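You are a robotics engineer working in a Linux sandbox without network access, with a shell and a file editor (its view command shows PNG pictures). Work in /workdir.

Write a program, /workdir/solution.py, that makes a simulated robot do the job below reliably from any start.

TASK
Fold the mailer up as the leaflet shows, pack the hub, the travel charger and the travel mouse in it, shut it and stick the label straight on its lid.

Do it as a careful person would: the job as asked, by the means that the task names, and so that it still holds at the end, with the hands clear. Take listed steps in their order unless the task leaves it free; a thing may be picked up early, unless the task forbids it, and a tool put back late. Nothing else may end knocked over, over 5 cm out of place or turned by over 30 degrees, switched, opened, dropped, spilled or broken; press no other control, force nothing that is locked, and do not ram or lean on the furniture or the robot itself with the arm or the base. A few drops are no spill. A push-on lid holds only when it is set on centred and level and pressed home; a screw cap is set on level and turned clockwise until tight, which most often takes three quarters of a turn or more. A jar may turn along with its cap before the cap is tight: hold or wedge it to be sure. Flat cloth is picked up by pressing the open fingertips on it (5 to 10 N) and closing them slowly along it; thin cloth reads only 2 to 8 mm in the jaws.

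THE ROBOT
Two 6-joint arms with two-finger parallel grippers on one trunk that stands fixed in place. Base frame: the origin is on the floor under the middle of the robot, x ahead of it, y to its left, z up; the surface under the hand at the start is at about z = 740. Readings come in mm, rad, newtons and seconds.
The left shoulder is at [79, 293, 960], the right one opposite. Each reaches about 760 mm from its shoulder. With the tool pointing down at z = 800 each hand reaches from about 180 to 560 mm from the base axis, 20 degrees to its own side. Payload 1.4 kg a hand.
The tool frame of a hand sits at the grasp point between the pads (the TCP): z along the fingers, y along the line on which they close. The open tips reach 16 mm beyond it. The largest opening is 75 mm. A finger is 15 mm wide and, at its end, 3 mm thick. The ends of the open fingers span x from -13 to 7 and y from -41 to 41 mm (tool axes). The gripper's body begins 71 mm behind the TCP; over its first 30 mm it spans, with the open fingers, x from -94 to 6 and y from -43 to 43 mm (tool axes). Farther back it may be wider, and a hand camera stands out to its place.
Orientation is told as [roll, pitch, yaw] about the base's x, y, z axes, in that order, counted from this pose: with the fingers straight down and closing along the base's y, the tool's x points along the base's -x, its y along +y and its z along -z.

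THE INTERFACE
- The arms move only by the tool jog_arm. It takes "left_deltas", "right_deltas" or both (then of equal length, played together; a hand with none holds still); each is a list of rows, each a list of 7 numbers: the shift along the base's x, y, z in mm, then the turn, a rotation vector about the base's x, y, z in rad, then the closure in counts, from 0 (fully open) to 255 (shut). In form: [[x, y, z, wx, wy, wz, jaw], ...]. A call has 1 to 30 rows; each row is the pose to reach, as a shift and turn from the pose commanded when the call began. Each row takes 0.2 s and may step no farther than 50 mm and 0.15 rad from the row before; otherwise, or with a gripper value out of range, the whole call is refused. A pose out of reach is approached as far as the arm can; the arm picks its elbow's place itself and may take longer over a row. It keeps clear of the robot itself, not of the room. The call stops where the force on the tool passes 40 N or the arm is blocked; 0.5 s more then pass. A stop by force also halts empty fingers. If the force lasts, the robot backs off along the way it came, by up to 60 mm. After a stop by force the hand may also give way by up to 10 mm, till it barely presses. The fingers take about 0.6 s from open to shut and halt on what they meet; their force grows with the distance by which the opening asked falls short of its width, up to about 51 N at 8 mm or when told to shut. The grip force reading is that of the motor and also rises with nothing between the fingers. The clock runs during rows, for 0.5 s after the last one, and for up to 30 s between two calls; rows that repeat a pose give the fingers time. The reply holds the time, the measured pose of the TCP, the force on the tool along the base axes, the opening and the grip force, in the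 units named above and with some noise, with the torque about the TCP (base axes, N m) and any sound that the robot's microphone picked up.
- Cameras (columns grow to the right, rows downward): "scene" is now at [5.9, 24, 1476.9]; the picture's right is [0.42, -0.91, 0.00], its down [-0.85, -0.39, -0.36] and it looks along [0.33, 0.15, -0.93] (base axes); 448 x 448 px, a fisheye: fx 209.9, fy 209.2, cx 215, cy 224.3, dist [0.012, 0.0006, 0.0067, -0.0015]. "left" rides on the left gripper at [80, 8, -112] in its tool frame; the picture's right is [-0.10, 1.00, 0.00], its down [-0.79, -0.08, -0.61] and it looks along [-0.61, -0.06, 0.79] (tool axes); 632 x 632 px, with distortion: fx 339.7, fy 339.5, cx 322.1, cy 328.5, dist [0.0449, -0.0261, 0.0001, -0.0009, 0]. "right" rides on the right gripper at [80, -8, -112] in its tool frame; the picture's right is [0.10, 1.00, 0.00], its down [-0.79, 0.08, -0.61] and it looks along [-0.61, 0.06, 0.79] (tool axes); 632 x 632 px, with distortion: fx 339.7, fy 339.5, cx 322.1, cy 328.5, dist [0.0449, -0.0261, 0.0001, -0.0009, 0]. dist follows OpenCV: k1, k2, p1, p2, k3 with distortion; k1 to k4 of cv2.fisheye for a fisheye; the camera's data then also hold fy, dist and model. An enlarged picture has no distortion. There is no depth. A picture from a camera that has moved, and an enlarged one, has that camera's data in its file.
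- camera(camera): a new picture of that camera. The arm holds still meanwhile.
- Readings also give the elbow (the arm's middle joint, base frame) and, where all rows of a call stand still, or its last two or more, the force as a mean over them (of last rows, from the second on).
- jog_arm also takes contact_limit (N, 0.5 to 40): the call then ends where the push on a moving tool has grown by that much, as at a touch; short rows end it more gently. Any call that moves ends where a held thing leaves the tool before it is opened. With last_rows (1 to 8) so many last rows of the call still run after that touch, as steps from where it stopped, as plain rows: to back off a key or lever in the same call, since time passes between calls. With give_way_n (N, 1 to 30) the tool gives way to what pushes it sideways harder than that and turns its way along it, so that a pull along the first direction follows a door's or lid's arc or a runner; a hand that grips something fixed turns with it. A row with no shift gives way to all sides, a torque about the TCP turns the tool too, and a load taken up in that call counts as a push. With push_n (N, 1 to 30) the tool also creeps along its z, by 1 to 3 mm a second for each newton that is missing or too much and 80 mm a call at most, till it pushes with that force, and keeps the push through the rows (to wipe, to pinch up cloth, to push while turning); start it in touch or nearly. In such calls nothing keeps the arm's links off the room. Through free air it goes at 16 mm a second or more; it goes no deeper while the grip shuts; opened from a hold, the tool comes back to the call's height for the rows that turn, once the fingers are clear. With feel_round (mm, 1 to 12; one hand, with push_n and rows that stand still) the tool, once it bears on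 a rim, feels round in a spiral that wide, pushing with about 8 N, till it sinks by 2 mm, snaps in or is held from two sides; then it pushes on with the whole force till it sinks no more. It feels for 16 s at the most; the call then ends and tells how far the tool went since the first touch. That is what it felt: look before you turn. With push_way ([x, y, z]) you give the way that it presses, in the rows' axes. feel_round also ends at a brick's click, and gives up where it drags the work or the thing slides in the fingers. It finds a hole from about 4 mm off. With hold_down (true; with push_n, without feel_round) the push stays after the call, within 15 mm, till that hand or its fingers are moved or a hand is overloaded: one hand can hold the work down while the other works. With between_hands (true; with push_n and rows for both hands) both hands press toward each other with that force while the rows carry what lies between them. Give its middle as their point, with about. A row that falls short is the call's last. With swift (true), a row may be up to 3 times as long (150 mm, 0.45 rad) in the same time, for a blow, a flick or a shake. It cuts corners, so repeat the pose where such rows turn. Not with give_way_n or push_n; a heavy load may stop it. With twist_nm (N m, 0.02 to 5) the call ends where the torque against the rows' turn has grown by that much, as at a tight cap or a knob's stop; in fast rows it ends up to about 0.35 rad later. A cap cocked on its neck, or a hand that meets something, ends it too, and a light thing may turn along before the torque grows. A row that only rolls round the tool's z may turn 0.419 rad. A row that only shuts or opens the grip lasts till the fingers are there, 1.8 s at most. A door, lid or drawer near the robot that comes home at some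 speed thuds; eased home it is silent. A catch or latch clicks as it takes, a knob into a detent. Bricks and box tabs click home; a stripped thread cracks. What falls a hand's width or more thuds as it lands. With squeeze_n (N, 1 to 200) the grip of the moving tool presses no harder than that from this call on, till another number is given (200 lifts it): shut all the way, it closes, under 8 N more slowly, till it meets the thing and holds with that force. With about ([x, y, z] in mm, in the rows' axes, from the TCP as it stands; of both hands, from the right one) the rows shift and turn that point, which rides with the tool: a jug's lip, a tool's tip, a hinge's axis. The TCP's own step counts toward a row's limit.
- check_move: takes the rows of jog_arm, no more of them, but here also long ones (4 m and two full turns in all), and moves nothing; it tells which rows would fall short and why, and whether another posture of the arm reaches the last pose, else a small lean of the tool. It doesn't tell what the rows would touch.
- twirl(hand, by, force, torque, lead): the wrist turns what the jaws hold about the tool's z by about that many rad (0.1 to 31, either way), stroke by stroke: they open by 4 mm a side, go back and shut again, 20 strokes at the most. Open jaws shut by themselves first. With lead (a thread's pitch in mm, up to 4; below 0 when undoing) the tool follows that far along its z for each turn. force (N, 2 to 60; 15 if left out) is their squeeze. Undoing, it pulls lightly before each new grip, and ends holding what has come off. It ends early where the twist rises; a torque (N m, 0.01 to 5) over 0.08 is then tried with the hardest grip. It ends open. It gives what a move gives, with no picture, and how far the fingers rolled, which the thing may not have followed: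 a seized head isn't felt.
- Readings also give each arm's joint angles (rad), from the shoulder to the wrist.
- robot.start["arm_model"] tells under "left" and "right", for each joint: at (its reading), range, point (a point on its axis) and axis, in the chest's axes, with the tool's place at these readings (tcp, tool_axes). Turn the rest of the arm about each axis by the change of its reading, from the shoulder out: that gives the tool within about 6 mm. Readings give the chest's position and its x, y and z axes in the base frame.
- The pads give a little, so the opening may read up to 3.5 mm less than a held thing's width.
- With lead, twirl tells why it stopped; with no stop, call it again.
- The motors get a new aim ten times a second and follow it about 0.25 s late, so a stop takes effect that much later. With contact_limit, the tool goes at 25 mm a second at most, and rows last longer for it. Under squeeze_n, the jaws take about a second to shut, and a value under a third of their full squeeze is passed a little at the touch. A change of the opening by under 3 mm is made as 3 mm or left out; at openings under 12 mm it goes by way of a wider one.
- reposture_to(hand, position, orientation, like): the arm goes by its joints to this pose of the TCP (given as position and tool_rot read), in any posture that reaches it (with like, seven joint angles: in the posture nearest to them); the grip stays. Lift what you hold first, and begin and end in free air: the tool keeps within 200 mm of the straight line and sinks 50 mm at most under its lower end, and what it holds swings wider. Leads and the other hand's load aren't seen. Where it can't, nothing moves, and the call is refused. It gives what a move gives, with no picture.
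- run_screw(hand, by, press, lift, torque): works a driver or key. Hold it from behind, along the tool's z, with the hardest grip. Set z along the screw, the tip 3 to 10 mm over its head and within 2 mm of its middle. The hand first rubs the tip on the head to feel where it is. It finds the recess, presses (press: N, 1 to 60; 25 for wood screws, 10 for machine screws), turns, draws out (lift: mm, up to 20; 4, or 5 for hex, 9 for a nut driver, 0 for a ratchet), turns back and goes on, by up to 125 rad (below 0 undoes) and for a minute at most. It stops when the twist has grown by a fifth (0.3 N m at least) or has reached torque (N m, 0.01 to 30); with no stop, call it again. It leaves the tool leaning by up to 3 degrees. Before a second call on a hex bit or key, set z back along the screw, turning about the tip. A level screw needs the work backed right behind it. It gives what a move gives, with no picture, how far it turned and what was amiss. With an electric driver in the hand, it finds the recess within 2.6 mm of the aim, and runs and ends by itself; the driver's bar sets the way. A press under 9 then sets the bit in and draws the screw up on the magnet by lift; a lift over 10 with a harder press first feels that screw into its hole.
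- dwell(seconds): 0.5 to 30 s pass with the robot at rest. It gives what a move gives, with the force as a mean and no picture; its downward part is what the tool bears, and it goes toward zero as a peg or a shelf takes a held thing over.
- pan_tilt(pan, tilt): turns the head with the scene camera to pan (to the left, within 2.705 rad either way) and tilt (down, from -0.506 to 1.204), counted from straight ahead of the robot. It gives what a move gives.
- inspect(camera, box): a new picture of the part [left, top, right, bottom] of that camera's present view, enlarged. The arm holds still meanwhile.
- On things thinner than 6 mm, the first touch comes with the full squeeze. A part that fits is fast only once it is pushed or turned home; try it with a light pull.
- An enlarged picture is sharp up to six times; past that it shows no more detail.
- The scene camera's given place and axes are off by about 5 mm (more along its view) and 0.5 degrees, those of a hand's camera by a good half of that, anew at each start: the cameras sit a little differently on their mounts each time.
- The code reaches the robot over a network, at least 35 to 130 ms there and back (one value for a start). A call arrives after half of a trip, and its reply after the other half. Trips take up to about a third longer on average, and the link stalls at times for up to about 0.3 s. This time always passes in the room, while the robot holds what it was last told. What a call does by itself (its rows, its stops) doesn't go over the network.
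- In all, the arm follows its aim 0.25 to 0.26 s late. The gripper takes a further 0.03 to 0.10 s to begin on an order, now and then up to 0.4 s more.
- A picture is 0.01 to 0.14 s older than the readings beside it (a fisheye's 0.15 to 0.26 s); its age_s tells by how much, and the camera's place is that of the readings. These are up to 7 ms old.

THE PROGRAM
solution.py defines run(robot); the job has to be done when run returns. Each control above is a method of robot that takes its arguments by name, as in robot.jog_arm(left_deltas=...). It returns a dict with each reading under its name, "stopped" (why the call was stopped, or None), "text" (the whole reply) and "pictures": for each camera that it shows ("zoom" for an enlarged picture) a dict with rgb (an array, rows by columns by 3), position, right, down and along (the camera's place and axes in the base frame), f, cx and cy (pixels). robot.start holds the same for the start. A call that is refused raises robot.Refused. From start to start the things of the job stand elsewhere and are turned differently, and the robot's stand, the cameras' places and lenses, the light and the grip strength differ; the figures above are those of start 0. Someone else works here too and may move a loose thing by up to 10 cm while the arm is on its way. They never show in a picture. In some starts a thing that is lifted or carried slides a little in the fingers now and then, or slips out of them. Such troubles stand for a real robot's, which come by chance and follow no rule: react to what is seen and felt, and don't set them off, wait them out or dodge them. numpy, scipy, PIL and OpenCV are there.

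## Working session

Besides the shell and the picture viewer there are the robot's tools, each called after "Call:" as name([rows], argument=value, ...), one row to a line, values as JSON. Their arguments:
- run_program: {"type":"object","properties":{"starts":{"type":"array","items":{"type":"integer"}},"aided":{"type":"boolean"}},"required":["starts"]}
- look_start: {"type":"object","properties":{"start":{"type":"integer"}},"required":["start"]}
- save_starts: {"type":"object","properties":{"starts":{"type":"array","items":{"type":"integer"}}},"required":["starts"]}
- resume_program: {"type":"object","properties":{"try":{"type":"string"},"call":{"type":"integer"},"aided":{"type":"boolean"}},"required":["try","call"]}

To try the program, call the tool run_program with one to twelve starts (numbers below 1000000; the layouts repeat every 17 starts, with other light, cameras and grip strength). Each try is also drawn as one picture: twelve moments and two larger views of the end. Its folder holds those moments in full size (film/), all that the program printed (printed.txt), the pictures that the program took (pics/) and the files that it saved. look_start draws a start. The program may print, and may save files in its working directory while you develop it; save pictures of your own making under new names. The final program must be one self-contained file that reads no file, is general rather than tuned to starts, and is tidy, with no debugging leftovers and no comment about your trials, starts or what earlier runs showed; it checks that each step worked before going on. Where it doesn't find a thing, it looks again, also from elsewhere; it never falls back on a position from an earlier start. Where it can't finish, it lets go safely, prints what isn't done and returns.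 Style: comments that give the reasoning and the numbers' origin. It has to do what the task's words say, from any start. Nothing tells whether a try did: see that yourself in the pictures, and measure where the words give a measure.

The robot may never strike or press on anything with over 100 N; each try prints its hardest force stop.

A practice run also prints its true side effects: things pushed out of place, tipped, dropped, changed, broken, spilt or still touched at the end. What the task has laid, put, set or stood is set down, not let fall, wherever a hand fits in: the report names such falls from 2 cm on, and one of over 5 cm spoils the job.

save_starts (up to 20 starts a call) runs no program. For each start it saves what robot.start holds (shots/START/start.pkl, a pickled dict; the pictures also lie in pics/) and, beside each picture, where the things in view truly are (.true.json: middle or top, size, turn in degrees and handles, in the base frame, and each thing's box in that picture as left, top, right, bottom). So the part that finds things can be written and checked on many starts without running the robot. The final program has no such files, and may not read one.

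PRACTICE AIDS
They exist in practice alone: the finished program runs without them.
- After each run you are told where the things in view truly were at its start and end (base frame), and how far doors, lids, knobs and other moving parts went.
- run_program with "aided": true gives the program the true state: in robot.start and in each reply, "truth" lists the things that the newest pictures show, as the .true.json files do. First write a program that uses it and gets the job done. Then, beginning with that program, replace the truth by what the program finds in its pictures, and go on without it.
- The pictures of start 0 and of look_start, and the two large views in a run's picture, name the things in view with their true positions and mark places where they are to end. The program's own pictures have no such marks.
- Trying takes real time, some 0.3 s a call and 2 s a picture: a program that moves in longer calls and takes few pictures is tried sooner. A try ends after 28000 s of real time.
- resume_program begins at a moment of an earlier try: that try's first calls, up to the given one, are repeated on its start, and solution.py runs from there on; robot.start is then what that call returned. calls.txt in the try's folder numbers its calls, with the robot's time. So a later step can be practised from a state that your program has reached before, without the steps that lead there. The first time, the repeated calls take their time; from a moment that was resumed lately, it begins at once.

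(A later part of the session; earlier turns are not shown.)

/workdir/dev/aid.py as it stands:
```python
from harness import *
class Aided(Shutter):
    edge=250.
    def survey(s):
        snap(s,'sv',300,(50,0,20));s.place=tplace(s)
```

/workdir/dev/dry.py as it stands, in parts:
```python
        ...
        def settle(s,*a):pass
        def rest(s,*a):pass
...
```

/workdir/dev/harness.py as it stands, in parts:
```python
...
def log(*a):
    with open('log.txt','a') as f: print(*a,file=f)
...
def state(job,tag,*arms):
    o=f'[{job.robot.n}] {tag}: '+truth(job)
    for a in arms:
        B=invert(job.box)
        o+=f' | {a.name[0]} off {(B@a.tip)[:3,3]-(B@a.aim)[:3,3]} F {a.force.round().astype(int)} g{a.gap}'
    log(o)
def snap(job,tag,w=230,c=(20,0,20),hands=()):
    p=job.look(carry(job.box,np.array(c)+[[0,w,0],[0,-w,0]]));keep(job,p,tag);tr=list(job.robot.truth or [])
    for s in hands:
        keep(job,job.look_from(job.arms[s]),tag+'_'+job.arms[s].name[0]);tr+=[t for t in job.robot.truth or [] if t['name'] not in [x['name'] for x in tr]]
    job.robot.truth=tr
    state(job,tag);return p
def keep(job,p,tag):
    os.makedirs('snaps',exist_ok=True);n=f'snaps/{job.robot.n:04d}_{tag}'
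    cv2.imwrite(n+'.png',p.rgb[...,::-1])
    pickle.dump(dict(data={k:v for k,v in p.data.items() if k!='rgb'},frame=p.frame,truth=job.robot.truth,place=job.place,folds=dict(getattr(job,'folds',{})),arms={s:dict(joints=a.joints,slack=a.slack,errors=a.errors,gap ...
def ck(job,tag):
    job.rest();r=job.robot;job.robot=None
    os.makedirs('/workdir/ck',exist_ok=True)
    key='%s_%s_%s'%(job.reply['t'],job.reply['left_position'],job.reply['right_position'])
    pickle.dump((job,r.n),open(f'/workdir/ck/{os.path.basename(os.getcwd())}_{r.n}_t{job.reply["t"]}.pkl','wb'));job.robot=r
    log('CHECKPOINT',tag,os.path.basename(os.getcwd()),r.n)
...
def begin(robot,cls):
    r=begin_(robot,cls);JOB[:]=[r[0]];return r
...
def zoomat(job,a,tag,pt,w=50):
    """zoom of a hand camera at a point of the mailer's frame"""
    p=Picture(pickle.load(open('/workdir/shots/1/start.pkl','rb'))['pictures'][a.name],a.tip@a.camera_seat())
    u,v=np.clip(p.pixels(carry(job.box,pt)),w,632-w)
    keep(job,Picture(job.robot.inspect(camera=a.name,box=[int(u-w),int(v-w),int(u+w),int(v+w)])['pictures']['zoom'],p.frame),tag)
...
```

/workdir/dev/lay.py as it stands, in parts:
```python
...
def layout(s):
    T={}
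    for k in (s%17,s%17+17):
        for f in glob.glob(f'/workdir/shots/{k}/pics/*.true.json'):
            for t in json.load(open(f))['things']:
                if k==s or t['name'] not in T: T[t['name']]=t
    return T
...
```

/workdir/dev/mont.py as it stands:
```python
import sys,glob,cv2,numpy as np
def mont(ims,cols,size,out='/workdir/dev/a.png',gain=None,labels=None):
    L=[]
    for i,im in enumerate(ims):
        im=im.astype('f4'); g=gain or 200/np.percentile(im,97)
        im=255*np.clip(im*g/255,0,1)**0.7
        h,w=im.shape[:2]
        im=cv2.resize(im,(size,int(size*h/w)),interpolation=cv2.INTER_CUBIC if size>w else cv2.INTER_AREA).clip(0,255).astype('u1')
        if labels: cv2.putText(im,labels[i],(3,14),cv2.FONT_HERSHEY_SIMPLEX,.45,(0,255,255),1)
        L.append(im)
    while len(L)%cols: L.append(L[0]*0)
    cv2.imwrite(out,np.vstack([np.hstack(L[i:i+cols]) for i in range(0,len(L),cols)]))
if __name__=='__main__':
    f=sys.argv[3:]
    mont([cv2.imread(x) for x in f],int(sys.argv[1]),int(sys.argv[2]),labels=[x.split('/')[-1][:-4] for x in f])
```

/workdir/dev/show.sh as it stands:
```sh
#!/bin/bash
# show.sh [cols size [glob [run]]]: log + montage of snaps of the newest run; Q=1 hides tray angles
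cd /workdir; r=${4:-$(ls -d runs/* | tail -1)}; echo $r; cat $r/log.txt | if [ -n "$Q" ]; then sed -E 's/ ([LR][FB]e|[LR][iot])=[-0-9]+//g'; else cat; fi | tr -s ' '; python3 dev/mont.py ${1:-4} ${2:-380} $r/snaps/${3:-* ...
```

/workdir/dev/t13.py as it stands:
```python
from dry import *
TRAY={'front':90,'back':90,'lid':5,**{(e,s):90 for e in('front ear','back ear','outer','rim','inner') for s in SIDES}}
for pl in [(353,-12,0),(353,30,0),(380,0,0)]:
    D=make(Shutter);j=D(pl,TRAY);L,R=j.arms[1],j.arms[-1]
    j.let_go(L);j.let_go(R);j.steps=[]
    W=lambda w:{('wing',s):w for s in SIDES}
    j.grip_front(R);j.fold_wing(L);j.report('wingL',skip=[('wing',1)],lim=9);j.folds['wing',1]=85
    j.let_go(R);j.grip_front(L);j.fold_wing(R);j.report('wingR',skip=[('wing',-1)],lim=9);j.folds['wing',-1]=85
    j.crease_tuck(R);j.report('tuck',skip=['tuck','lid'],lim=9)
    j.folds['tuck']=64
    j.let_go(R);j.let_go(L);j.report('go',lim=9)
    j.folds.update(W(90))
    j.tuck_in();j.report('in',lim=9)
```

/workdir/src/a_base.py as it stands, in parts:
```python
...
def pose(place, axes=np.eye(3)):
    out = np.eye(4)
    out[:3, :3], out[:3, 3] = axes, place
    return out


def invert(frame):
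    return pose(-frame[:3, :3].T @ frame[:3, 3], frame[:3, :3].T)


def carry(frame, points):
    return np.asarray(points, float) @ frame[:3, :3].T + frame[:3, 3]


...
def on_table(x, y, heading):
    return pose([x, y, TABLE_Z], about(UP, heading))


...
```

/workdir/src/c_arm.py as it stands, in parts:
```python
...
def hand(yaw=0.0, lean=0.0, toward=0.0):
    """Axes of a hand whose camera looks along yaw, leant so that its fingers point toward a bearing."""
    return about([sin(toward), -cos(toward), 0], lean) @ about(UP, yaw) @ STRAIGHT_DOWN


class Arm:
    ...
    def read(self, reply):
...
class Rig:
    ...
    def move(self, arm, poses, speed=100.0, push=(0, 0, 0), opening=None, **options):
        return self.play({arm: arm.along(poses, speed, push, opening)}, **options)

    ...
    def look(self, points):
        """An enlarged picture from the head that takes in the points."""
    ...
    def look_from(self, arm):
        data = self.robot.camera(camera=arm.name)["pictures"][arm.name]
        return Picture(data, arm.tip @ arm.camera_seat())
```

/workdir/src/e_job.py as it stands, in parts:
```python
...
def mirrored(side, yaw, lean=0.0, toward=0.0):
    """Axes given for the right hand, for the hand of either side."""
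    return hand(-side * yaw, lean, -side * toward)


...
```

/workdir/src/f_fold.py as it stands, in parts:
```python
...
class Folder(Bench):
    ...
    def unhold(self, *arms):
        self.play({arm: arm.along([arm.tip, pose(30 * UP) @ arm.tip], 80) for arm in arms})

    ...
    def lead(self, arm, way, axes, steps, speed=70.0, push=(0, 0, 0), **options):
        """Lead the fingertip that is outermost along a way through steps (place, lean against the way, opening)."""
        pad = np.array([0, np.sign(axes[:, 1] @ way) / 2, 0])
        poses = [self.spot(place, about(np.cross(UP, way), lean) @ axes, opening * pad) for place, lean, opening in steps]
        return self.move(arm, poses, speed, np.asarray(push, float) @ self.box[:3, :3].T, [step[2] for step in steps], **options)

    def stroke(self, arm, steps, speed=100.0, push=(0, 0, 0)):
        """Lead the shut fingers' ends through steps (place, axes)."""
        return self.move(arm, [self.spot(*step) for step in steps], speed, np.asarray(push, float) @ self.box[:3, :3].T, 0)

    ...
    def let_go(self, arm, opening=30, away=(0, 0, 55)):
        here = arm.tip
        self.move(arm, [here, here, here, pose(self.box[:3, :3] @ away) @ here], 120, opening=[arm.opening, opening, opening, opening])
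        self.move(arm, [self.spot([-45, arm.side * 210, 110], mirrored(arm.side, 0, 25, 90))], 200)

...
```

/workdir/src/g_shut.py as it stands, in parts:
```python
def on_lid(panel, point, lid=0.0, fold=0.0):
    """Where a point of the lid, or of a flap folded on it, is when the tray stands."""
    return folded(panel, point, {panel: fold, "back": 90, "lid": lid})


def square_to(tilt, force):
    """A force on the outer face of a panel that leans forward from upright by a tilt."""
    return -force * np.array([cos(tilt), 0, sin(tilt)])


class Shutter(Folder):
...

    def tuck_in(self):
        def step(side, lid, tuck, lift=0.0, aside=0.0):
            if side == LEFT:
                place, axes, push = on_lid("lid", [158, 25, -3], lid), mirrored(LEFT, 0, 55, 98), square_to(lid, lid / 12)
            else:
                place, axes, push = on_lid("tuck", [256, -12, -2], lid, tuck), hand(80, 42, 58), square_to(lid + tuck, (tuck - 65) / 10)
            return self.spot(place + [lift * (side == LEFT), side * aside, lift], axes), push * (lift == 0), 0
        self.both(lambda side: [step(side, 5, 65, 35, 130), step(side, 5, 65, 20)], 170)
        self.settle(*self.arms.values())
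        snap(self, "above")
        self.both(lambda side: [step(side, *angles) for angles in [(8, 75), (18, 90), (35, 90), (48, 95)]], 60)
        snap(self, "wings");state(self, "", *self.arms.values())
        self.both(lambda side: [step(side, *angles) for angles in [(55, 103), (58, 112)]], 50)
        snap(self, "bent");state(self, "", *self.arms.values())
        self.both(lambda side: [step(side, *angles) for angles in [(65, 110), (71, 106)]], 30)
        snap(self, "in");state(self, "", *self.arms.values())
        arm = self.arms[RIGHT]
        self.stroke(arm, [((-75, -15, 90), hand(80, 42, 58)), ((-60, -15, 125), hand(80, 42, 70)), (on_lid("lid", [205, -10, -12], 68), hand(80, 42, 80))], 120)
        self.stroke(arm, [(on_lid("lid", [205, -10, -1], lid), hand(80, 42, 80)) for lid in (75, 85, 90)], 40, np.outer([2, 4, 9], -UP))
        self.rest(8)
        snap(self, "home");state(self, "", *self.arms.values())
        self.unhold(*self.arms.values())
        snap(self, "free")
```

View /workdir/dev/a.png

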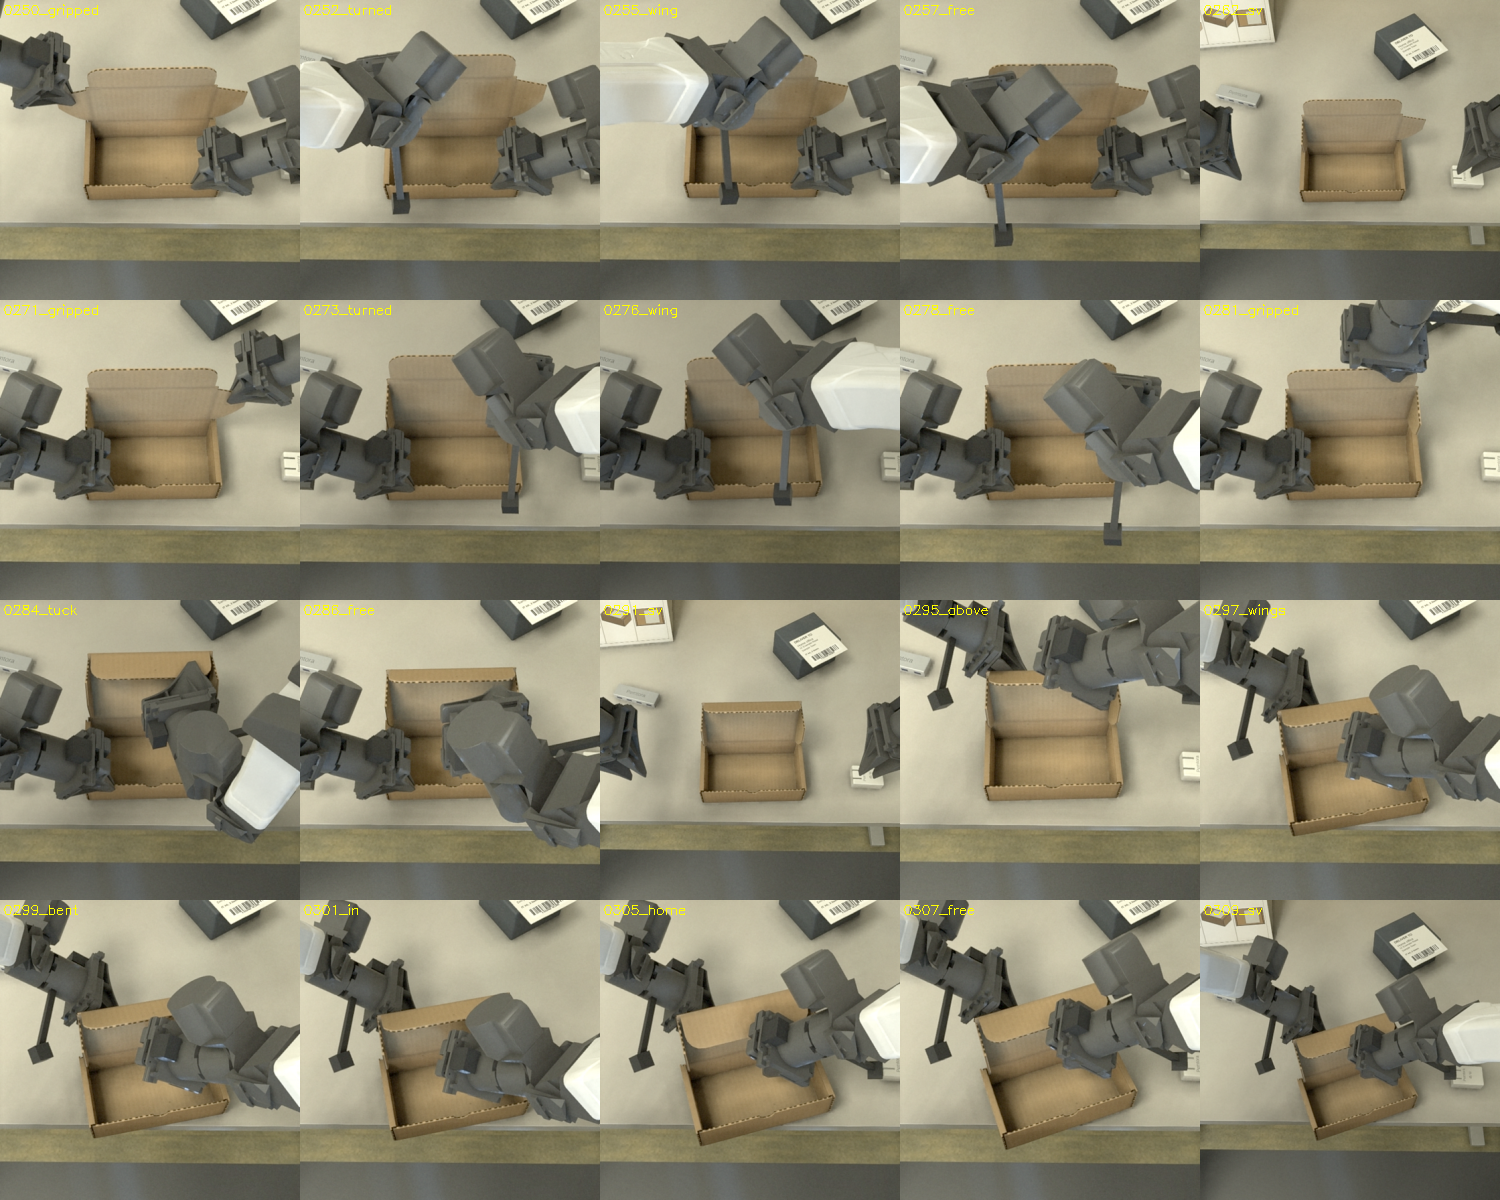

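```bash
cd /workdir
python3 - <<'E'
s=open('src/g_shut.py').read()
b=s.index('    def tuck_in')
s=s[:b]+'''    def tuck_in(self, lid=-10.0):
        arm, backer, out = self.arms[RIGHT], self.arms[LEFT], PANELS["front"][2]
        axes, behind = hand(90, 16, 90), mirrored(LEFT, 0, 58, 98)

        def astride(lid, tuck, above=0.0):
            return on_lid("tuck", [254.5, 0, 0], lid, tuck) + above * UP, max(lid - 40, 3), 43
        self.stroke(backer, [((85, 190, 90), behind), ((85, 20, 35), behind), ((66, -5, 25), behind)], 170)
        self.lead(arm, out, axes, [(np.array([0, -130, 240]), 3, 43), astride(lid, 64, 35), astride(lid, 64, 12)], 170)
        self.settle(arm, backer)
        snap(self, "above")
        for angles, back in [([(lid + 3, 80), (5, 90), (20, 90)], 0), ([(35, 90), (48, 92)], 0.5), ([(54, 102), (57, 112)], 3), ([(63, 112), (70, 108)], 3)]:
            self.move(backer, [backer.aim], push=-back * self.box[:3, 0])
            self.lead(arm, out, axes, [astride(*pair) for pair in angles], 60, [square_to(lid + tuck, (tuck - 64) / 9) + square_to(lid, 1.2) for lid, tuck in angles])
            snap(self, "led", hands=[RIGHT]);state(self, "", arm, backer)
        self.lead(arm, -out, axes, [(on_lid("lid", [190, 0, 0], lid), -lean, 60) for lid, lean in [(72, 28), (82, 20), (90, 12)]], 30, np.outer([3, 6, 10], -UP))
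        self.rest(9)
        snap(self, "home");state(self, "", *self.arms.values())
        self.unhold(*self.arms.values())
        snap(self, "free")
'''
open('src/g_shut.py','w').write(s)
E
cat > solution.py <<'E'
import sys;sys.path.insert(0,'/workdir/dev')
from aid import *
@safe
def run(robot):
    j,fresh=begin(robot,Aided);L,R=j.arms[LEFT],j.arms[RIGHT]
    j.tuck_in();j.let_go(L,0,(10,100,70));j.let_go(R);j.rest(10);j.survey();ck(j,'shut')
E
cd dev; sed -i "s/    j.tuck_in()/    j.folds['lid']=-10;j.tuck_in()/" t13.py; python3 t13.py | grep ^in
```

```text
in (72 steps): ARMS=36@68 L/back=2@68 L/lid=2@68 Rj4=9@25 Rreach=23@25 R/front=0@53 R/lid=6@31 R/tuck=-25@33Traceback (most recent call last):
  File "/workdir/dev/t13.py", line 13, in <module>
    j.folds['lid']=-10;j.tuck_in();j.report('in',lim=9)
                       ~~~~~~~~~^^
  File "/workdir/src/g_shut.py", line 64, in tuck_in
    self.lead(arm, out, axes, [(np.array([0, -130, 240]), 3, 43), astride(lid, 64, 35), astride(lid, 64, 12)], 170)
    ~~~~~~~~~^^^^^^^^^^^^^^^^^^^^^^^^^^^^^^^^^^^^^^^^^^^^^^^^^^^^^^^^^^^^^^^^^^^^^^^^^^^^^^^^^^^^^^^^^^^^^^^^^^^^^^
  File "/workdir/src/f_fold.py", line 81, in lead
    return self.move(arm, poses, speed, np.asarray(push, float) @ self.box[:3, :3].T, [step[2] for step in steps], **options)
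           ~~~~~~~~~^^^^^^^^^^^^^^^^^^^^^^^^^^^^^^^^^^^^^^^^^^^^^^^^^^^^^^^^^^^^^^^^^^^^^^^^^^^^^^^^^^^^^^^^^^^^^^^^^^^^^^^^^
  File "/workdir/src/c_arm.py", line 225, in move
    return self.play({arm: arm.along(poses, speed, push, opening)}, **options)
                           ~~~~~~~~~^^^^^^^^^^^^^^^^^^^^^^^^^^^^^
  File "/workdir/src/c_arm.py", line 143, in along
    raise Stuck(f"the {self.name} hand can't reach {np.round(now[0][:3, 3])}")
harness.Stuck: the right hand can't reach [426.  30. 962.]
```

Call:
resume_program(try="063_start1", call=292, aided=true)

```text
start 1: the program ran to its end; ended at 578 s after 36 calls; force stops 0; side effects: none; picture: runs/064_start1/film.png
truly, at the start (base frame, mm): mailer middle [419.0, 37.0, 741.0], turned -91.0 degrees; hub middle [558.0, 265.0, 748.0], turned -106.0 degrees; mailer inside top [423.0, 37.0, 743.0], turned -91.0 degrees; travel charger middle [346.0, -248.0, 751.0], turned -26.0 degrees; travel mouse middle [473.0, 427.0, 752.0], turned -119.0 degrees; label middle [657.0, -173.0, 815.0], turned -52.0 degrees; mailer right front ear middle [333.0, -86.0, 741.0], turned to -0.0 degrees (shut 90.0, open 0.0); mailer right wall top middle [416.0, -127.0, 741.0], turned to 0.0 degrees (shut 90.0, open 0.0); mailer right outer wall middle [417.0, -95.0, 741.0], turned to -0.0 degrees (shut 90.0, open 0.0); mailer right inner wall middle [416.0, -158.0, 741.0], turned to 0.0 degrees (shut 90.0, open 0.0); mailer left front ear middle [337.0, 163.0, 741.0], turned to -0.0 degrees (shut 90.0, open 0.0); mailer front wall middle [334.0, 39.0, 741.0], turned to 0.0 degrees (shut 90.0, open 0.0); mailer left outer wall middle [421.0, 169.0, 741.0], turned to -0.0 degrees (shut 90.0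, open 0.0); mailer left wall top middle [421.0, 201.0, 741.0], turned to 0.0 degrees (shut 90.0, open 0.0); mailer left inner wall middle [421.0, 232.0, 741.0], turned to 0.0 degrees (shut 90.0, open 0.0); mailer right back ear middle [500.0, -89.0, 741.0], turned to 0.0 degrees (shut 90.0, open 0.0)
truly, at the end (base frame, mm): mailer middle [352.0, -82.0, 741.0], turned -68.0 degrees; hub middle [558.0, 265.0, 748.0], turned -106.0 degrees; mailer inside top [356.0, -81.0, 743.0], turned -68.0 degrees; travel charger middle [349.0, -255.0, 751.0], turned -3.0 degrees; travel mouse middle [473.0, 427.0, 752.0], turned -119.0 degrees; label middle [657.0, -165.0, 815.0], turned -57.0 degrees; mailer right lid wing middle [391.0, -168.0, 830.0], turned to 86.3 degrees (shut 90.0, open 0.0); mailer right wall top middle [389.0, -176.0, 799.0], turned to 81.1 degrees (shut 90.0, open 0.0); mailer right front ear middle [360.0, -187.0, 768.0], turned to 89.5 degrees (shut 90.0, open 0.0); mailer right outer wall middle [391.0, -179.0, 770.0], turned to 89.6 degrees (shut 90.0, open 0.0); mailer tuck flap middle [318.0, -96.0, 879.0], turned to 64.8 degrees (shut 90.0, open 0.0); mailer right inner wall middle [388.0, -172.0, 772.0], turned to 98.1 degrees (shut 90.0, open 0.0); mailer right back ear middle [418.0, -164.0, 768.0], turned to 89.5 degrees (shut 90.0, open 0.0); mailer front wall middle [300.0, -103.0, 770.0], turned to 90.6 degrees (shut 90.0, open 0.0); mailer lid middle [372.0, -75.0, 842.0], turned to 36.8 degrees (shut 90.0, open 0.0); mailer left lid wing middle [322.0, 6.0, 830.0], turned to 87.7 degrees (shut 90.0, open 0.0)
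truly, parts that move: mailer right front ear turns from 90 (shut) to 0 (open) degrees: -0 at the start, -0 to 89.5 on the way, 89.5 at the end; mailer right wall top turns from 90 (shut) to 0 (open) degrees: 0 at the start, 0 to 81.1 on the way, 81.1 at the end; mailer right outer wall turns from 90 (shut) to 0 (open) degrees: -0 at the start, -0 to 89.6 on the way, 89.6 at the end; mailer right inner wall turns from 90 (shut) to 0 (open) degrees: 0 at the start, 0 to 98.1 on the way, 98.1 at the end; mailer left front ear turns from 90 (shut) to 0 (open) degrees: -0 at the start, -0 to -0 on the way, -0 at the end; mailer front wall turns from 90 (shut) to 0 (open) degrees: 0 at the start, 0 to 91.4 on the way, 90.6 at the end; mailer left outer wall turns from 90 (shut) to 0 (open) degrees: -0 at the start, -0 to 89.6 on the way, 89.6 at the end; mailer left wall top turns from 90 (shut) to 0 (open) degrees: 0 at the start, 0 to 80.5 on the way, 80.5 at the end
```

```bash
cd /workdir && Q=1 dev/show.sh 5 300
```

```text
runs/064_start1
RESUMED /workdir/ck/063_start1_292_t517.0.pkl 517.0
[297] above: box 350,-10,741 h2 B=89 F=90 Lw=88 lid=-10 tuck=64
[301] led: box 350,-10,741 h2 B=91 F=90 Lw=88 Rw=86 lid=16 tuck=97
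[301] : box 350,-10,741 h2 B=91 F=90 Lw=88 Rw=86 lid=16 tuck=97 | r off [-1.7 -0.9 -3.1] F [3 2 3] g42.1 | l off [-0.7 -0.1 0.8] F [ 1 0 -1] g0.0
[305] led: box 350,-10,741 h2 B=91 F=90 Lw=88 Rw=88 lid=45 tuck=96
[305] : box 350,-10,741 h2 B=91 F=90 Lw=88 Rw=88 lid=45 tuck=96 | r off [ 0.5 -1. -0.2] F [0 1 3] g42.4 | l off [-1.3 -0.3 0.2] F [-2 1 2] g0.0
[309] led: box 351,-10,741 h2 B=91 F=90 Lw=88 Rw=88 lid=55 tuck=110
[309] : box 351,-10,741 h2 B=91 F=90 Lw=88 Rw=88 lid=55 tuck=110 | r off [-0.4 -2. 0.4] F [-1 2 3] g42.1 | l off [-2.6 -0.8 -0.4] F [1 0 1] g0.0
[313] led: box 351,-10,741 h2 B=91 F=90 Lw=88 Rw=88 lid=66 tuck=110
[313] : box 351,-10,741 h2 B=91 F=90 Lw=88 Rw=88 lid=66 tuck=110 | r off [ 1.7 -1.9 1.9] F [-1 0 2] g42.1 | l off [-2.1 -0.9 -0.2] F [1 0 1] g0.0
[316] home: box 350,-10,741 h2 B=90 F=91 Lw=88 Rw=88 lid=63 tuck=100
[316] : box 350,-10,741 h2 B=90 F=91 Lw=88 Rw=88 lid=63 tuck=100 | l off [-2.5 -0.8 0.6] F [0 1 1] g0.0 | r off [18.6 -2.3 12.3] F [-9 -4 32] g60.8
 # 317 stopped in row 6 (right hand): the held thing left the tool; the commanded pose is now the measured one
[321] free: box 351,-11,741 h3 B=91 F=91 Lw=88 Rw=88 lid=55 tuck=88
[327] sv: box 352,-82,741 h22 B~91 F=91 Lw=88 Rw=86 lid=37 tuck=65
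CHECKPOINT shut 064_start1 328
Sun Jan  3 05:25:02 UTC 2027
```

View /workdir/dev/a.png

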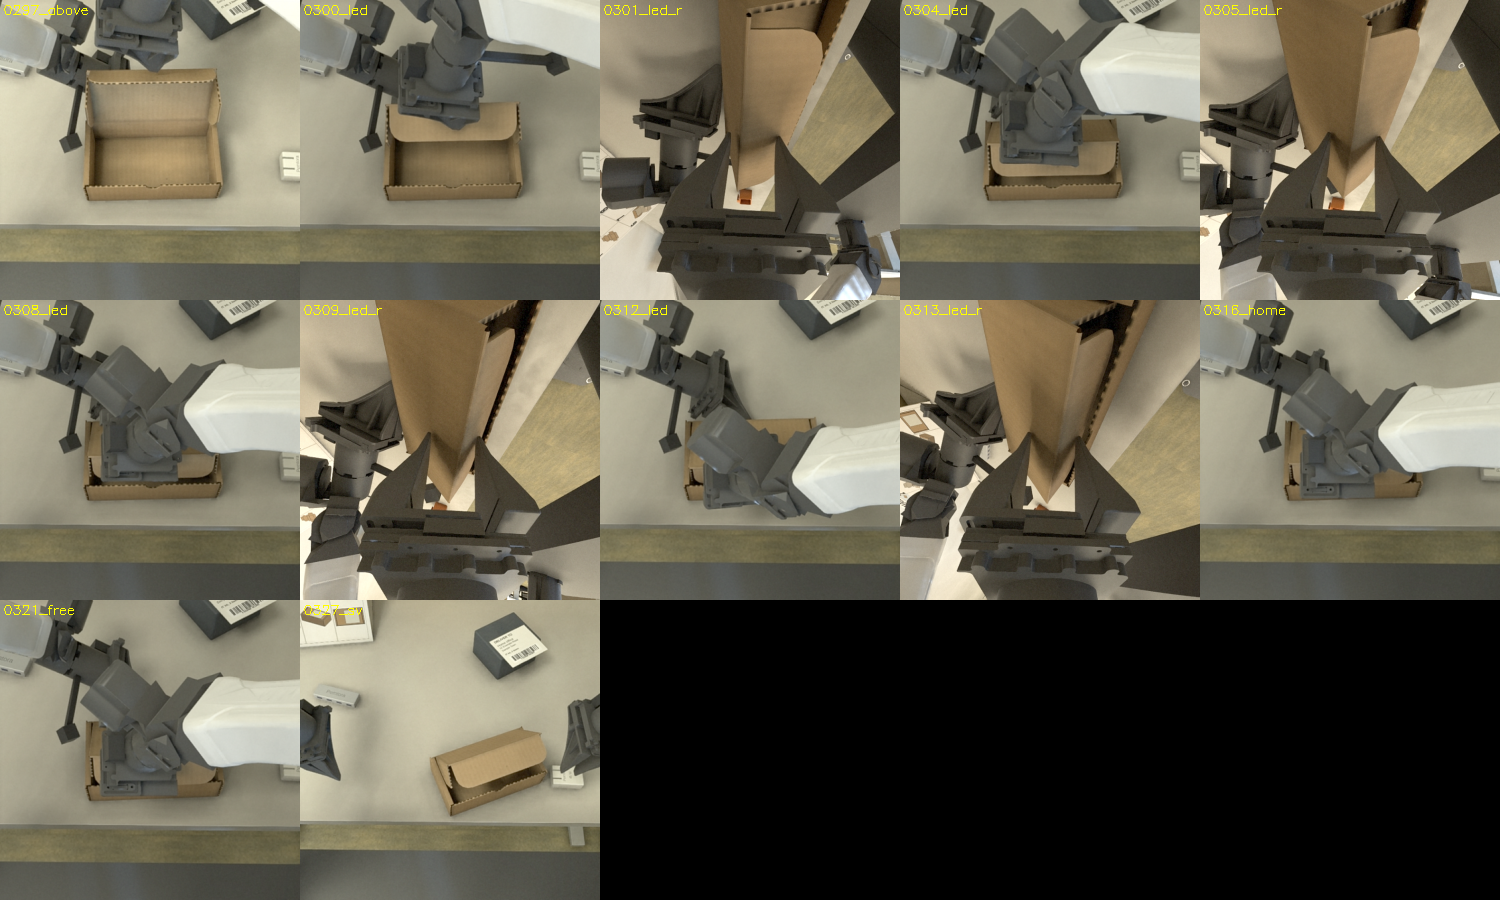

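```bash
cd /workdir && python3 - <<'E'
s=open('src/g_shut.py').read()
a=s.index('        for angles, back in');b=s.index('        self.rest(9)\n        snap(self, "home")')
s=s[:a]+'''        for angles, back in [([(lid + 3, 80), (5, 88), (20, 88), (35, 88), (48, 92)], 0), ([(54, 102), (57, 113), (63, 113), (72, 108)], 2.5)]:
            self.move(backer, [backer.aim], push=-back * self.box[:3, 0])
            self.lead(arm, out, axes, [astride(*pair) for pair in angles], 60, [square_to(lid + tuck, (tuck - 64) / 9) + square_to(lid, 1.8) for lid, tuck in angles])
            snap(self, "led", hands=[RIGHT]);state(self, "", arm, backer)
        for x, z, lean, push in [(-54, 64, 20, (1.5, 0, -6)), (-60, 64, 8, (0, 0, -7)), (-64, 63, -5, (0, 0, -12))]:
            self.lead(arm, out, axes, [((x, 0, z), lean, 43)], 50, push)
            snap(self, "rolled", hands=[RIGHT]);state(self, "", arm, backer)
'''+s[b:]
s=s.replace("[(np.array([0, -130, 240]), 3, 43), astride(lid, 64, 35), astride(lid, 64, 12)]","[((20, -140, 220), 12, 43), astride(lid, 64, 28), astride(lid, 64, 12)]")
s=s.replace("max(lid - 40, 3), 43","max(lid - 40, 3) + above / 3, 43")
open('src/g_shut.py','w').write(s)
E
```

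```text
(no output)
```

Call:
resume_program(try="063_start1", call=292, aided=true)

```text
start 1: the program ran to its end; ended at 572 s after 31 calls; force stops 0; side effects: none; picture: runs/065_start1/film.png
truly, at the start (base frame, mm): mailer middle [419.0, 37.0, 741.0], turned -91.0 degrees; hub middle [558.0, 265.0, 748.0], turned -106.0 degrees; mailer inside top [423.0, 37.0, 743.0], turned -91.0 degrees; travel charger middle [346.0, -248.0, 751.0], turned -26.0 degrees; travel mouse middle [473.0, 427.0, 752.0], turned -119.0 degrees; label middle [657.0, -173.0, 815.0], turned -52.0 degrees; mailer right front ear middle [333.0, -86.0, 741.0], turned to -0.0 degrees (shut 90.0, open 0.0); mailer right wall top middle [416.0, -127.0, 741.0], turned to 0.0 degrees (shut 90.0, open 0.0); mailer right outer wall middle [417.0, -95.0, 741.0], turned to -0.0 degrees (shut 90.0, open 0.0); mailer right inner wall middle [416.0, -158.0, 741.0], turned to 0.0 degrees (shut 90.0, open 0.0); mailer left front ear middle [337.0, 163.0, 741.0], turned to -0.0 degrees (shut 90.0, open 0.0); mailer front wall middle [334.0, 39.0, 741.0], turned to 0.0 degrees (shut 90.0, open 0.0); mailer left outer wall middle [421.0, 169.0, 741.0], turned to -0.0 degrees (shut 90.0, open 0.0); mailer left wall top middle [421.0, 201.0, 741.0], turned to 0.0 degrees (shut 90.0, open 0.0); mailer left inner wall middle [421.0, 232.0, 741.0], turned to 0.0 degrees (shut 90.0, open 0.0); mailer right back ear middle [500.0, -89.0, 741.0], turned to 0.0 degrees (shut 90.0, open 0.0)
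truly, at the end (base frame, mm): mailer middle [350.0, -11.0, 741.0], turned -87.0 degrees; hub middle [558.0, 265.0, 748.0], turned -106.0 degrees; mailer inside top [354.0, -11.0, 743.0], turned -87.0 degrees; travel charger middle [349.0, -255.0, 751.0], turned -3.0 degrees; travel mouse middle [473.0, 427.0, 752.0], turned -119.0 degrees; label middle [657.0, -165.0, 815.0], turned -57.0 degrees; mailer left wall top middle [345.0, 89.0, 799.0], turned to 80.5 degrees (shut 90.0, open 0.0); mailer right wall top middle [355.0, -111.0, 799.0], turned to 81.1 degrees (shut 90.0, open 0.0); mailer right outer wall middle [355.0, -114.0, 770.0], turned to 89.6 degrees (shut 90.0, open 0.0); mailer left outer wall middle [345.0, 92.0, 770.0], turned to 89.6 degrees (shut 90.0, open 0.0); mailer right inner wall middle [355.0, -107.0, 772.0], turned to 98.1 degrees (shut 90.0, open 0.0); mailer left inner wall middle [345.0, 85.0, 772.0], turned to 98.6 degrees (shut 90.0, open 0.0); mailer right lid wing middle [355.0, -103.0, 775.0], turned to 88.9 degrees (shut 90.0, open 0.0); mailer left lid wing middle [345.0, 81.0, 775.0], turned to 88.9 degrees (shut 90.0, open 0.0); mailer right back ear middle [386.0, -109.0, 768.0], turned to 89.5 degrees (shut 90.0, open 0.0); mailer lid middle [350.0, -11.0, 796.0], turned to 91.1 degrees (shut 90.0, open 0.0)
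truly, parts that move: mailer right front ear turns from 90 (shut) to 0 (open) degrees: -0 at the start, -0 to -0 on the way, -0 at the end; mailer right wall top turns from 90 (shut) to 0 (open) degrees: 0 at the start, 0 to 81.1 on the way, 81.1 at the end; mailer right outer wall turns from 90 (shut) to 0 (open) degrees: -0 at the start, -0 to 89.6 on the way, 89.6 at the end; mailer right inner wall turns from 90 (shut) to 0 (open) degrees: 0 at the start, 0 to 98.1 on the way, 98.1 at the end; mailer left front ear turns from 90 (shut) to 0 (open) degrees: -0 at the start, -0 to 89.5 on the way, 89.5 at the end; mailer front wall turns from 90 (shut) to 0 (open) degrees: 0 at the start, 0 to 90.2 on the way, 89.1 at the end; mailer left outer wall turns from 90 (shut) to 0 (open) degrees: -0 at the start, -0 to 89.6 on the way, 89.6 at the end; mailer left wall top turns from 90 (shut) to 0 (open) degrees: 0 at the start, 0 to 80.5 on the way, 80.5 at the end
```

```bash
cd /workdir && Q=1 dev/show.sh 5 300
```

```text
runs/065_start1
RESUMED /workdir/ck/063_start1_292_t517.0.pkl 517.0
[295] above: box 350,-10,741 h2 B=89 F=90 Lw=88 lid=-10 tuck=64
[299] led: box 350,-10,741 h2 B=91 F=90 Lw=88 Rw=88 lid=48 tuck=96
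[299] : box 350,-10,741 h2 B=91 F=90 Lw=88 Rw=88 lid=48 tuck=96 | r off [-0.8 -1.2 -3.3] F [1 2 4] g42.4 | l off [-0.7 -0.1 0.8] F [1 0 0] g0.0
[303] led: box 354,-10,741 h3 B=91 F=90 Lw=88 Rw=88 lid=70 tuck=106
[303] : box 354,-10,741 h3 B=91 F=90 Lw=88 Rw=88 lid=70 tuck=106 | r off [ 1.9 -2.2 -0.7] F [-2 0 2] g42.1 | l off [ 0.2 -0.9 0.8] F [0 0 2] g0.0
[306] rolled: box 353,-10,741 h3 B=91 F=90 Lw=88 Rw=88 lid=75 tuck=101
[306] : box 353,-10,741 h3 B=91 F=90 Lw=88 Rw=88 lid=75 tuck=101 | r off [ 0.3 -1.5 -2.5] F [-1 -2 2] g42.1 | l off [-0.6 -0.6 0.6] F [-1 1 2] g0.0
[309] rolled: box 351,-11,741 h3 B=91 F=90 Lw=89 Rw=89 lid=83 tuck=96
[309] : box 351,-11,741 h3 B=91 F=90 Lw=89 Rw=89 lid=83 tuck=96 | r off [-0.2 -1.4 -4.2] F [-1 -1 3] g42.1 | l off [-2.1 -0.4 0.3] F [-1 0 1] g0.0
[312] rolled: box 351,-11,741 h3 B=91 F=89 Lw=89 Rw=89 lid=91 tuck=88
[312] : box 351,-11,741 h3 B=91 F=89 Lw=89 Rw=89 lid=91 tuck=88 | r off [ 2.7 -2.7 -4.7] F [-2 -1 11] g42.1 | l off [-2.6 -0.4 0.2] F [0 1 1] g0.0
[314] home: box 351,-11,741 h3 B=91 F=89 Lw=89 Rw=89 lid=91 tuck=88
[314] : box 351,-11,741 h3 B=91 F=89 Lw=89 Rw=89 lid=91 tuck=88 | l off [-2.6 -0.4 0.2] F [-1 1 1] g0.0 | r off [ 2.9 -2.7 -4.6] F [-1 -1 10] g42.1
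[316] free: box 351,-11,741 h3 B=91 F=89 Lw=89 Rw=89 lid=91 tuck=88
[322] sv: box 350,-11,741 h3 B~91 F~89 Lw=89 Rw=89
CHECKPOINT shut 065_start1 323
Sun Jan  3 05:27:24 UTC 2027
```

View /workdir/dev/a.png

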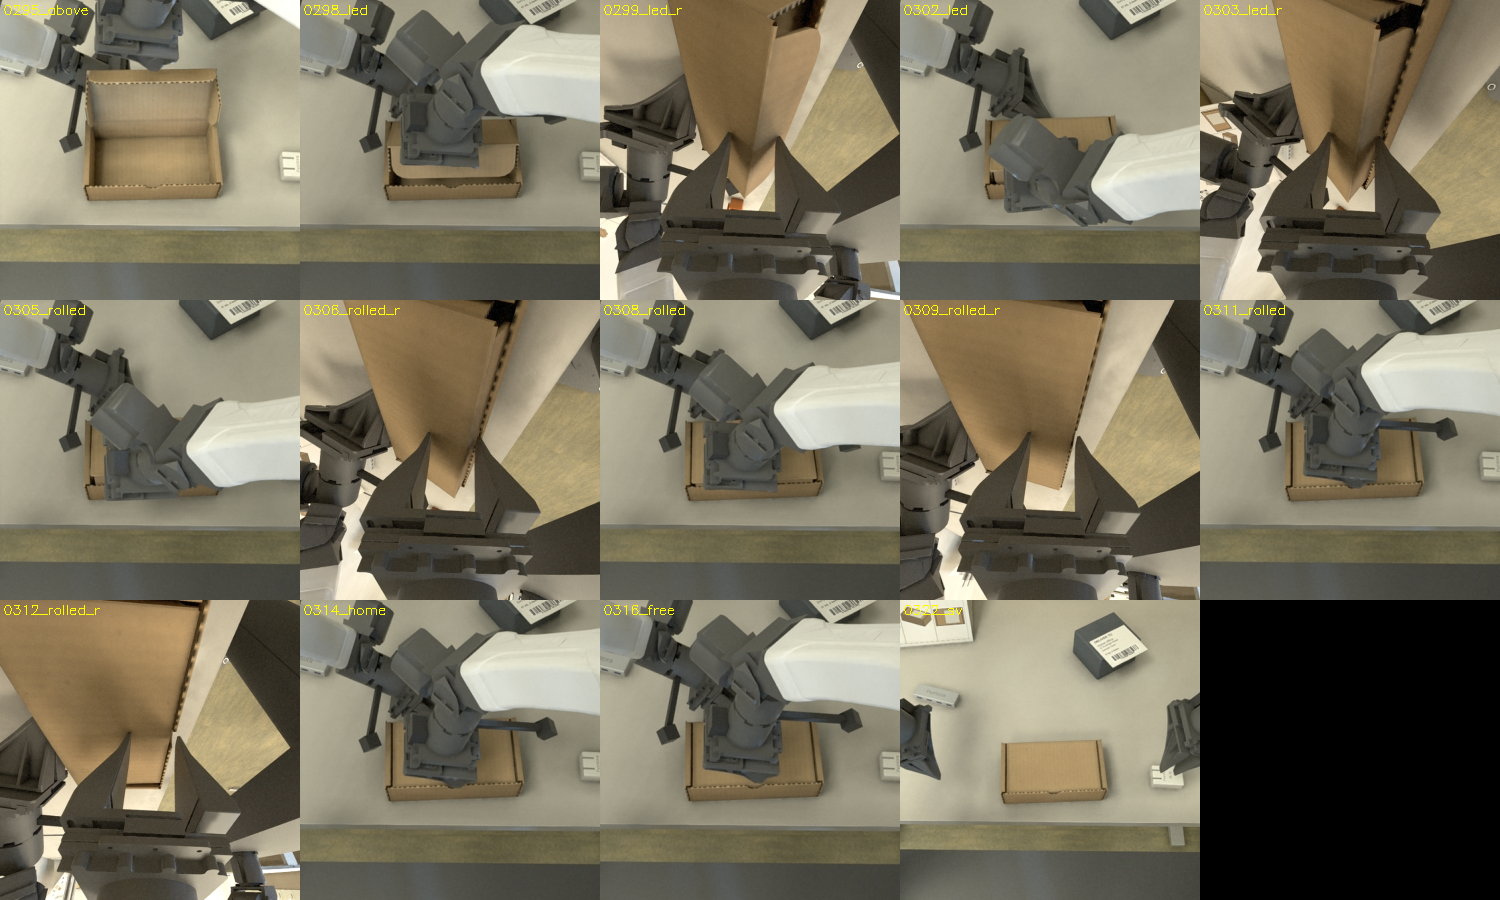

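```bash
cd /workdir
python3 - <<'E'
import cv2
im=cv2.imread('/workdir/runs/065_start1/film.png');print(im.shape)
h=im.shape[0];cv2.imwrite('/workdir/dev/a.png',im[int(h*.5):])
E
cd dev; python3 - <<'E'
from lay import *
for s in range(17):
    T=layout(s);print(s,{k:v for k,v in T['label'].items() if k not in('name','box')})
print(T['hub'],T['travel mouse'],T['travel charger'])
E
```

```text
(1000, 1280, 3)
0 {'centre': [531.0, -356.0, 815.0], 'size': [102.0, 91.0, 0.0], 'yaw': -105.0, 'tilt': 0, 'foot_top_z': [814.0, 816.0]}
1 {'centre': [657.0, -173.0, 815.0], 'size': [102.0, 91.0, 0.0], 'yaw': -52.0, 'tilt': 0, 'foot_top_z': [814.0, 816.0]}
2 {'centre': [488.0, -443.0, 815.0], 'size': [102.0, 91.0, 0.0], 'yaw': -71.0, 'tilt': 0, 'foot_top_z': [814.0, 816.0]}
3 {'centre': [393.0, -411.0, 815.0], 'size': [102.0, 91.0, 0.0], 'yaw': -112.0, 'tilt': 0, 'foot_top_z': [814.0, 816.0]}
4 {'centre': [494.0, -256.0, 815.0], 'size': [102.0, 91.0, 0.0], 'yaw': -119.0, 'tilt': 0, 'foot_top_z': [814.0, 816.0]}
5 {'centre': [515.0, -237.0, 815.0], 'size': [102.0, 91.0, 0.0], 'yaw': -97.0, 'tilt': 0, 'foot_top_z': [814.0, 816.0]}
6 {'centre': [643.0, -379.0, 815.0], 'size': [102.0, 91.0, 0.0], 'yaw': -118.0, 'tilt': 0, 'foot_top_z': [814.0, 816.0]}
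7 {'centre': [630.0, -369.0, 815.0], 'size': [102.0, 91.0, 0.0], 'yaw': -87.0, 'tilt': 0, 'foot_top_z': [814.0, 816.0]}
8 {'centre': [388.0, -397.0, 815.0], 'size': [102.0, 91.0, 0.0], 'yaw': -81.0, 'tilt': 0, 'foot_top_z': [814.0, 816.0]}
9 {'centre': [508.0, -458.0, 815.0], 'size': [102.0, 91.0, 0.0], 'yaw': -121.0, 'tilt': 0, 'foot_top_z': [814.0, 816.0]}
10 {'centre': [676.0, -366.0, 815.0], 'size': [102.0, 91.0, 0.0], 'yaw': -73.0, 'tilt': 0, 'foot_top_z': [814.0, 816.0]}
11 {'centre': [460.0, -405.0, 815.0], 'size': [102.0, 91.0, 0.0], 'yaw': -118.0, 'tilt': 0, 'foot_top_z': [814.0, 816.0]}
12 {'centre': [432.0, -462.0, 815.0], 'size': [102.0, 91.0, 0.0], 'yaw': -102.0, 'tilt': 0, 'foot_top_z': [814.0, 816.0]}
13 {'centre': [588.0, -209.0, 815.0], 'size': [102.0, 91.0, 0.0], 'yaw': -124.0, 'tilt': 0, 'foot_top_z': [814.0, 816.0]}
14 {'centre': [628.0, -420.0, 815.0], 'size': [102.0, 91.0, 0.0], 'yaw': -96.0, 'tilt': 0, 'foot_top_z': [814.0, 816.0]}
15 {'centre': [600.0, -354.0, 815.0], 'size': [102.0, 91.0, 0.0], 'yaw': -86.0, 'tilt': 0, 'foot_top_z': [814.0, 816.0]}
16 {'centre': [644.0, -365.0, 815.0], 'size': [102.0, 91.0, 0.0], 'yaw': -122.0, 'tilt': 0, 'foot_top_z': [814.0, 816.0]}
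{'name': 'hub', 'centre': [546.0, 299.0, 748.0], 'size': [105.0, 34.0, 17.0], 'yaw': -76.0, 'tilt': 0, 'foot_top_z': [740.0, 757.0], 'box': [490, 331, 538, 363]} {'name': 'travel mouse', 'centre': [392.0, 235.0, 752.0], 'size': [55.0, 95.0, 23.0], 'yaw': 4.0, 'tilt': 0, 'foot_top_z': [740.0, 763.0], 'box': [406, 212, 512, 272]} {'name': 'travel charger', 'centre': [448.0, -389.0, 751.0], 'size': [44.0, 64.0, 22.0], 'yaw': 128.0, 'tilt': 0, 'foot_top_z': [740.0, 762.0]}
```

View /workdir/dev/a.png

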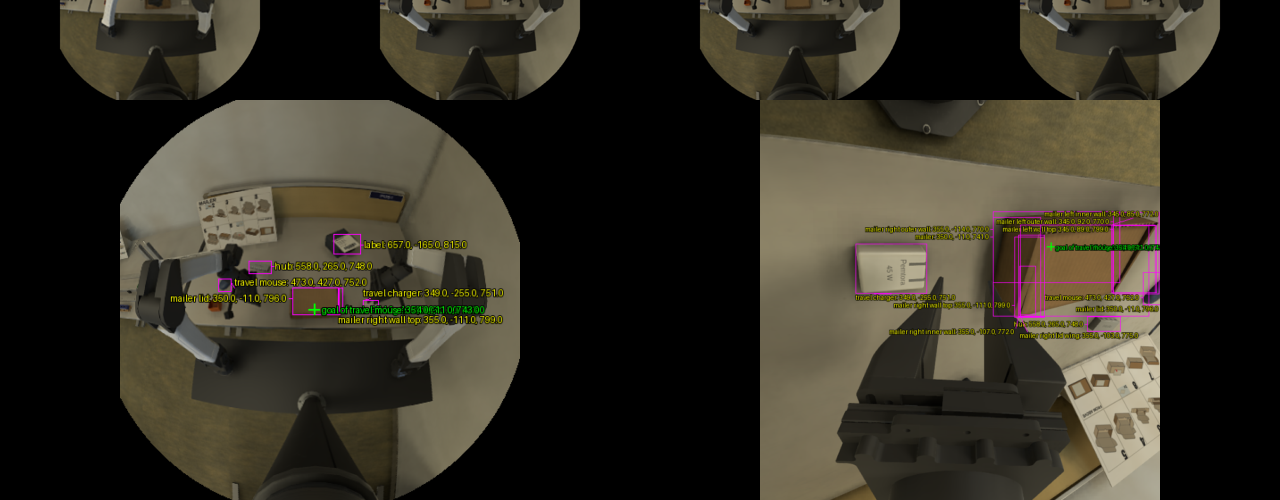

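```bash
cd /workdir && cat >> dev/harness.py <<'E'
def thing(job,name):
    for t in job.robot.truth or []:
        if t['name']==name: return np.array([*t['centre'][:2],t['yaw']])+getattr(job,'off',np.array([4,-5.4,-.4]))
def tlog(job,*names):
    log('   ',*[f"{t['name']} {t['centre']} yaw {t['yaw']} tilt {t['tilt']} z{t['foot_top_z']};" for t in job.robot.truth or [] if t['name'] in names])
E
cat > solution.py <<'E'
import sys;sys.path.insert(0,'/workdir/dev')
from aid import *
@safe
def run(robot):
    j,fresh=begin(robot,Aided);L,R=j.arms[LEFT],j.arms[RIGHT]
    j.survey();l=thing(j,'label');F=on_table(*l[:2],l[2]+90)
    keep(j,j.look(carry(F,[[0,90,75],[0,-90,75]])),'label')
    keep(j,j.look([[680,200,740],[780,330,740]]),'leaflet')
    for p,ax in [((-90,0,110),hand(0,55,0)),((-90,0,62),hand(0,88,0)),((-30,-150,62),hand(75,80,70))]:
        j.move(R,[F@pose(p,ax)],150,opening=75);j.rest();keep(j,j.look_from(R),'near');zoomat(j,R,'z',carry(invert(j.box)@F,(-10,0,70)),130)
    j.move(L,[pose([600,260,860],hand(0,35,0))],150,opening=75);j.rest();zoomat(j,L,'z',carry(invert(j.box),(730,260,740)),130)
E
```

```text
(no output)
```

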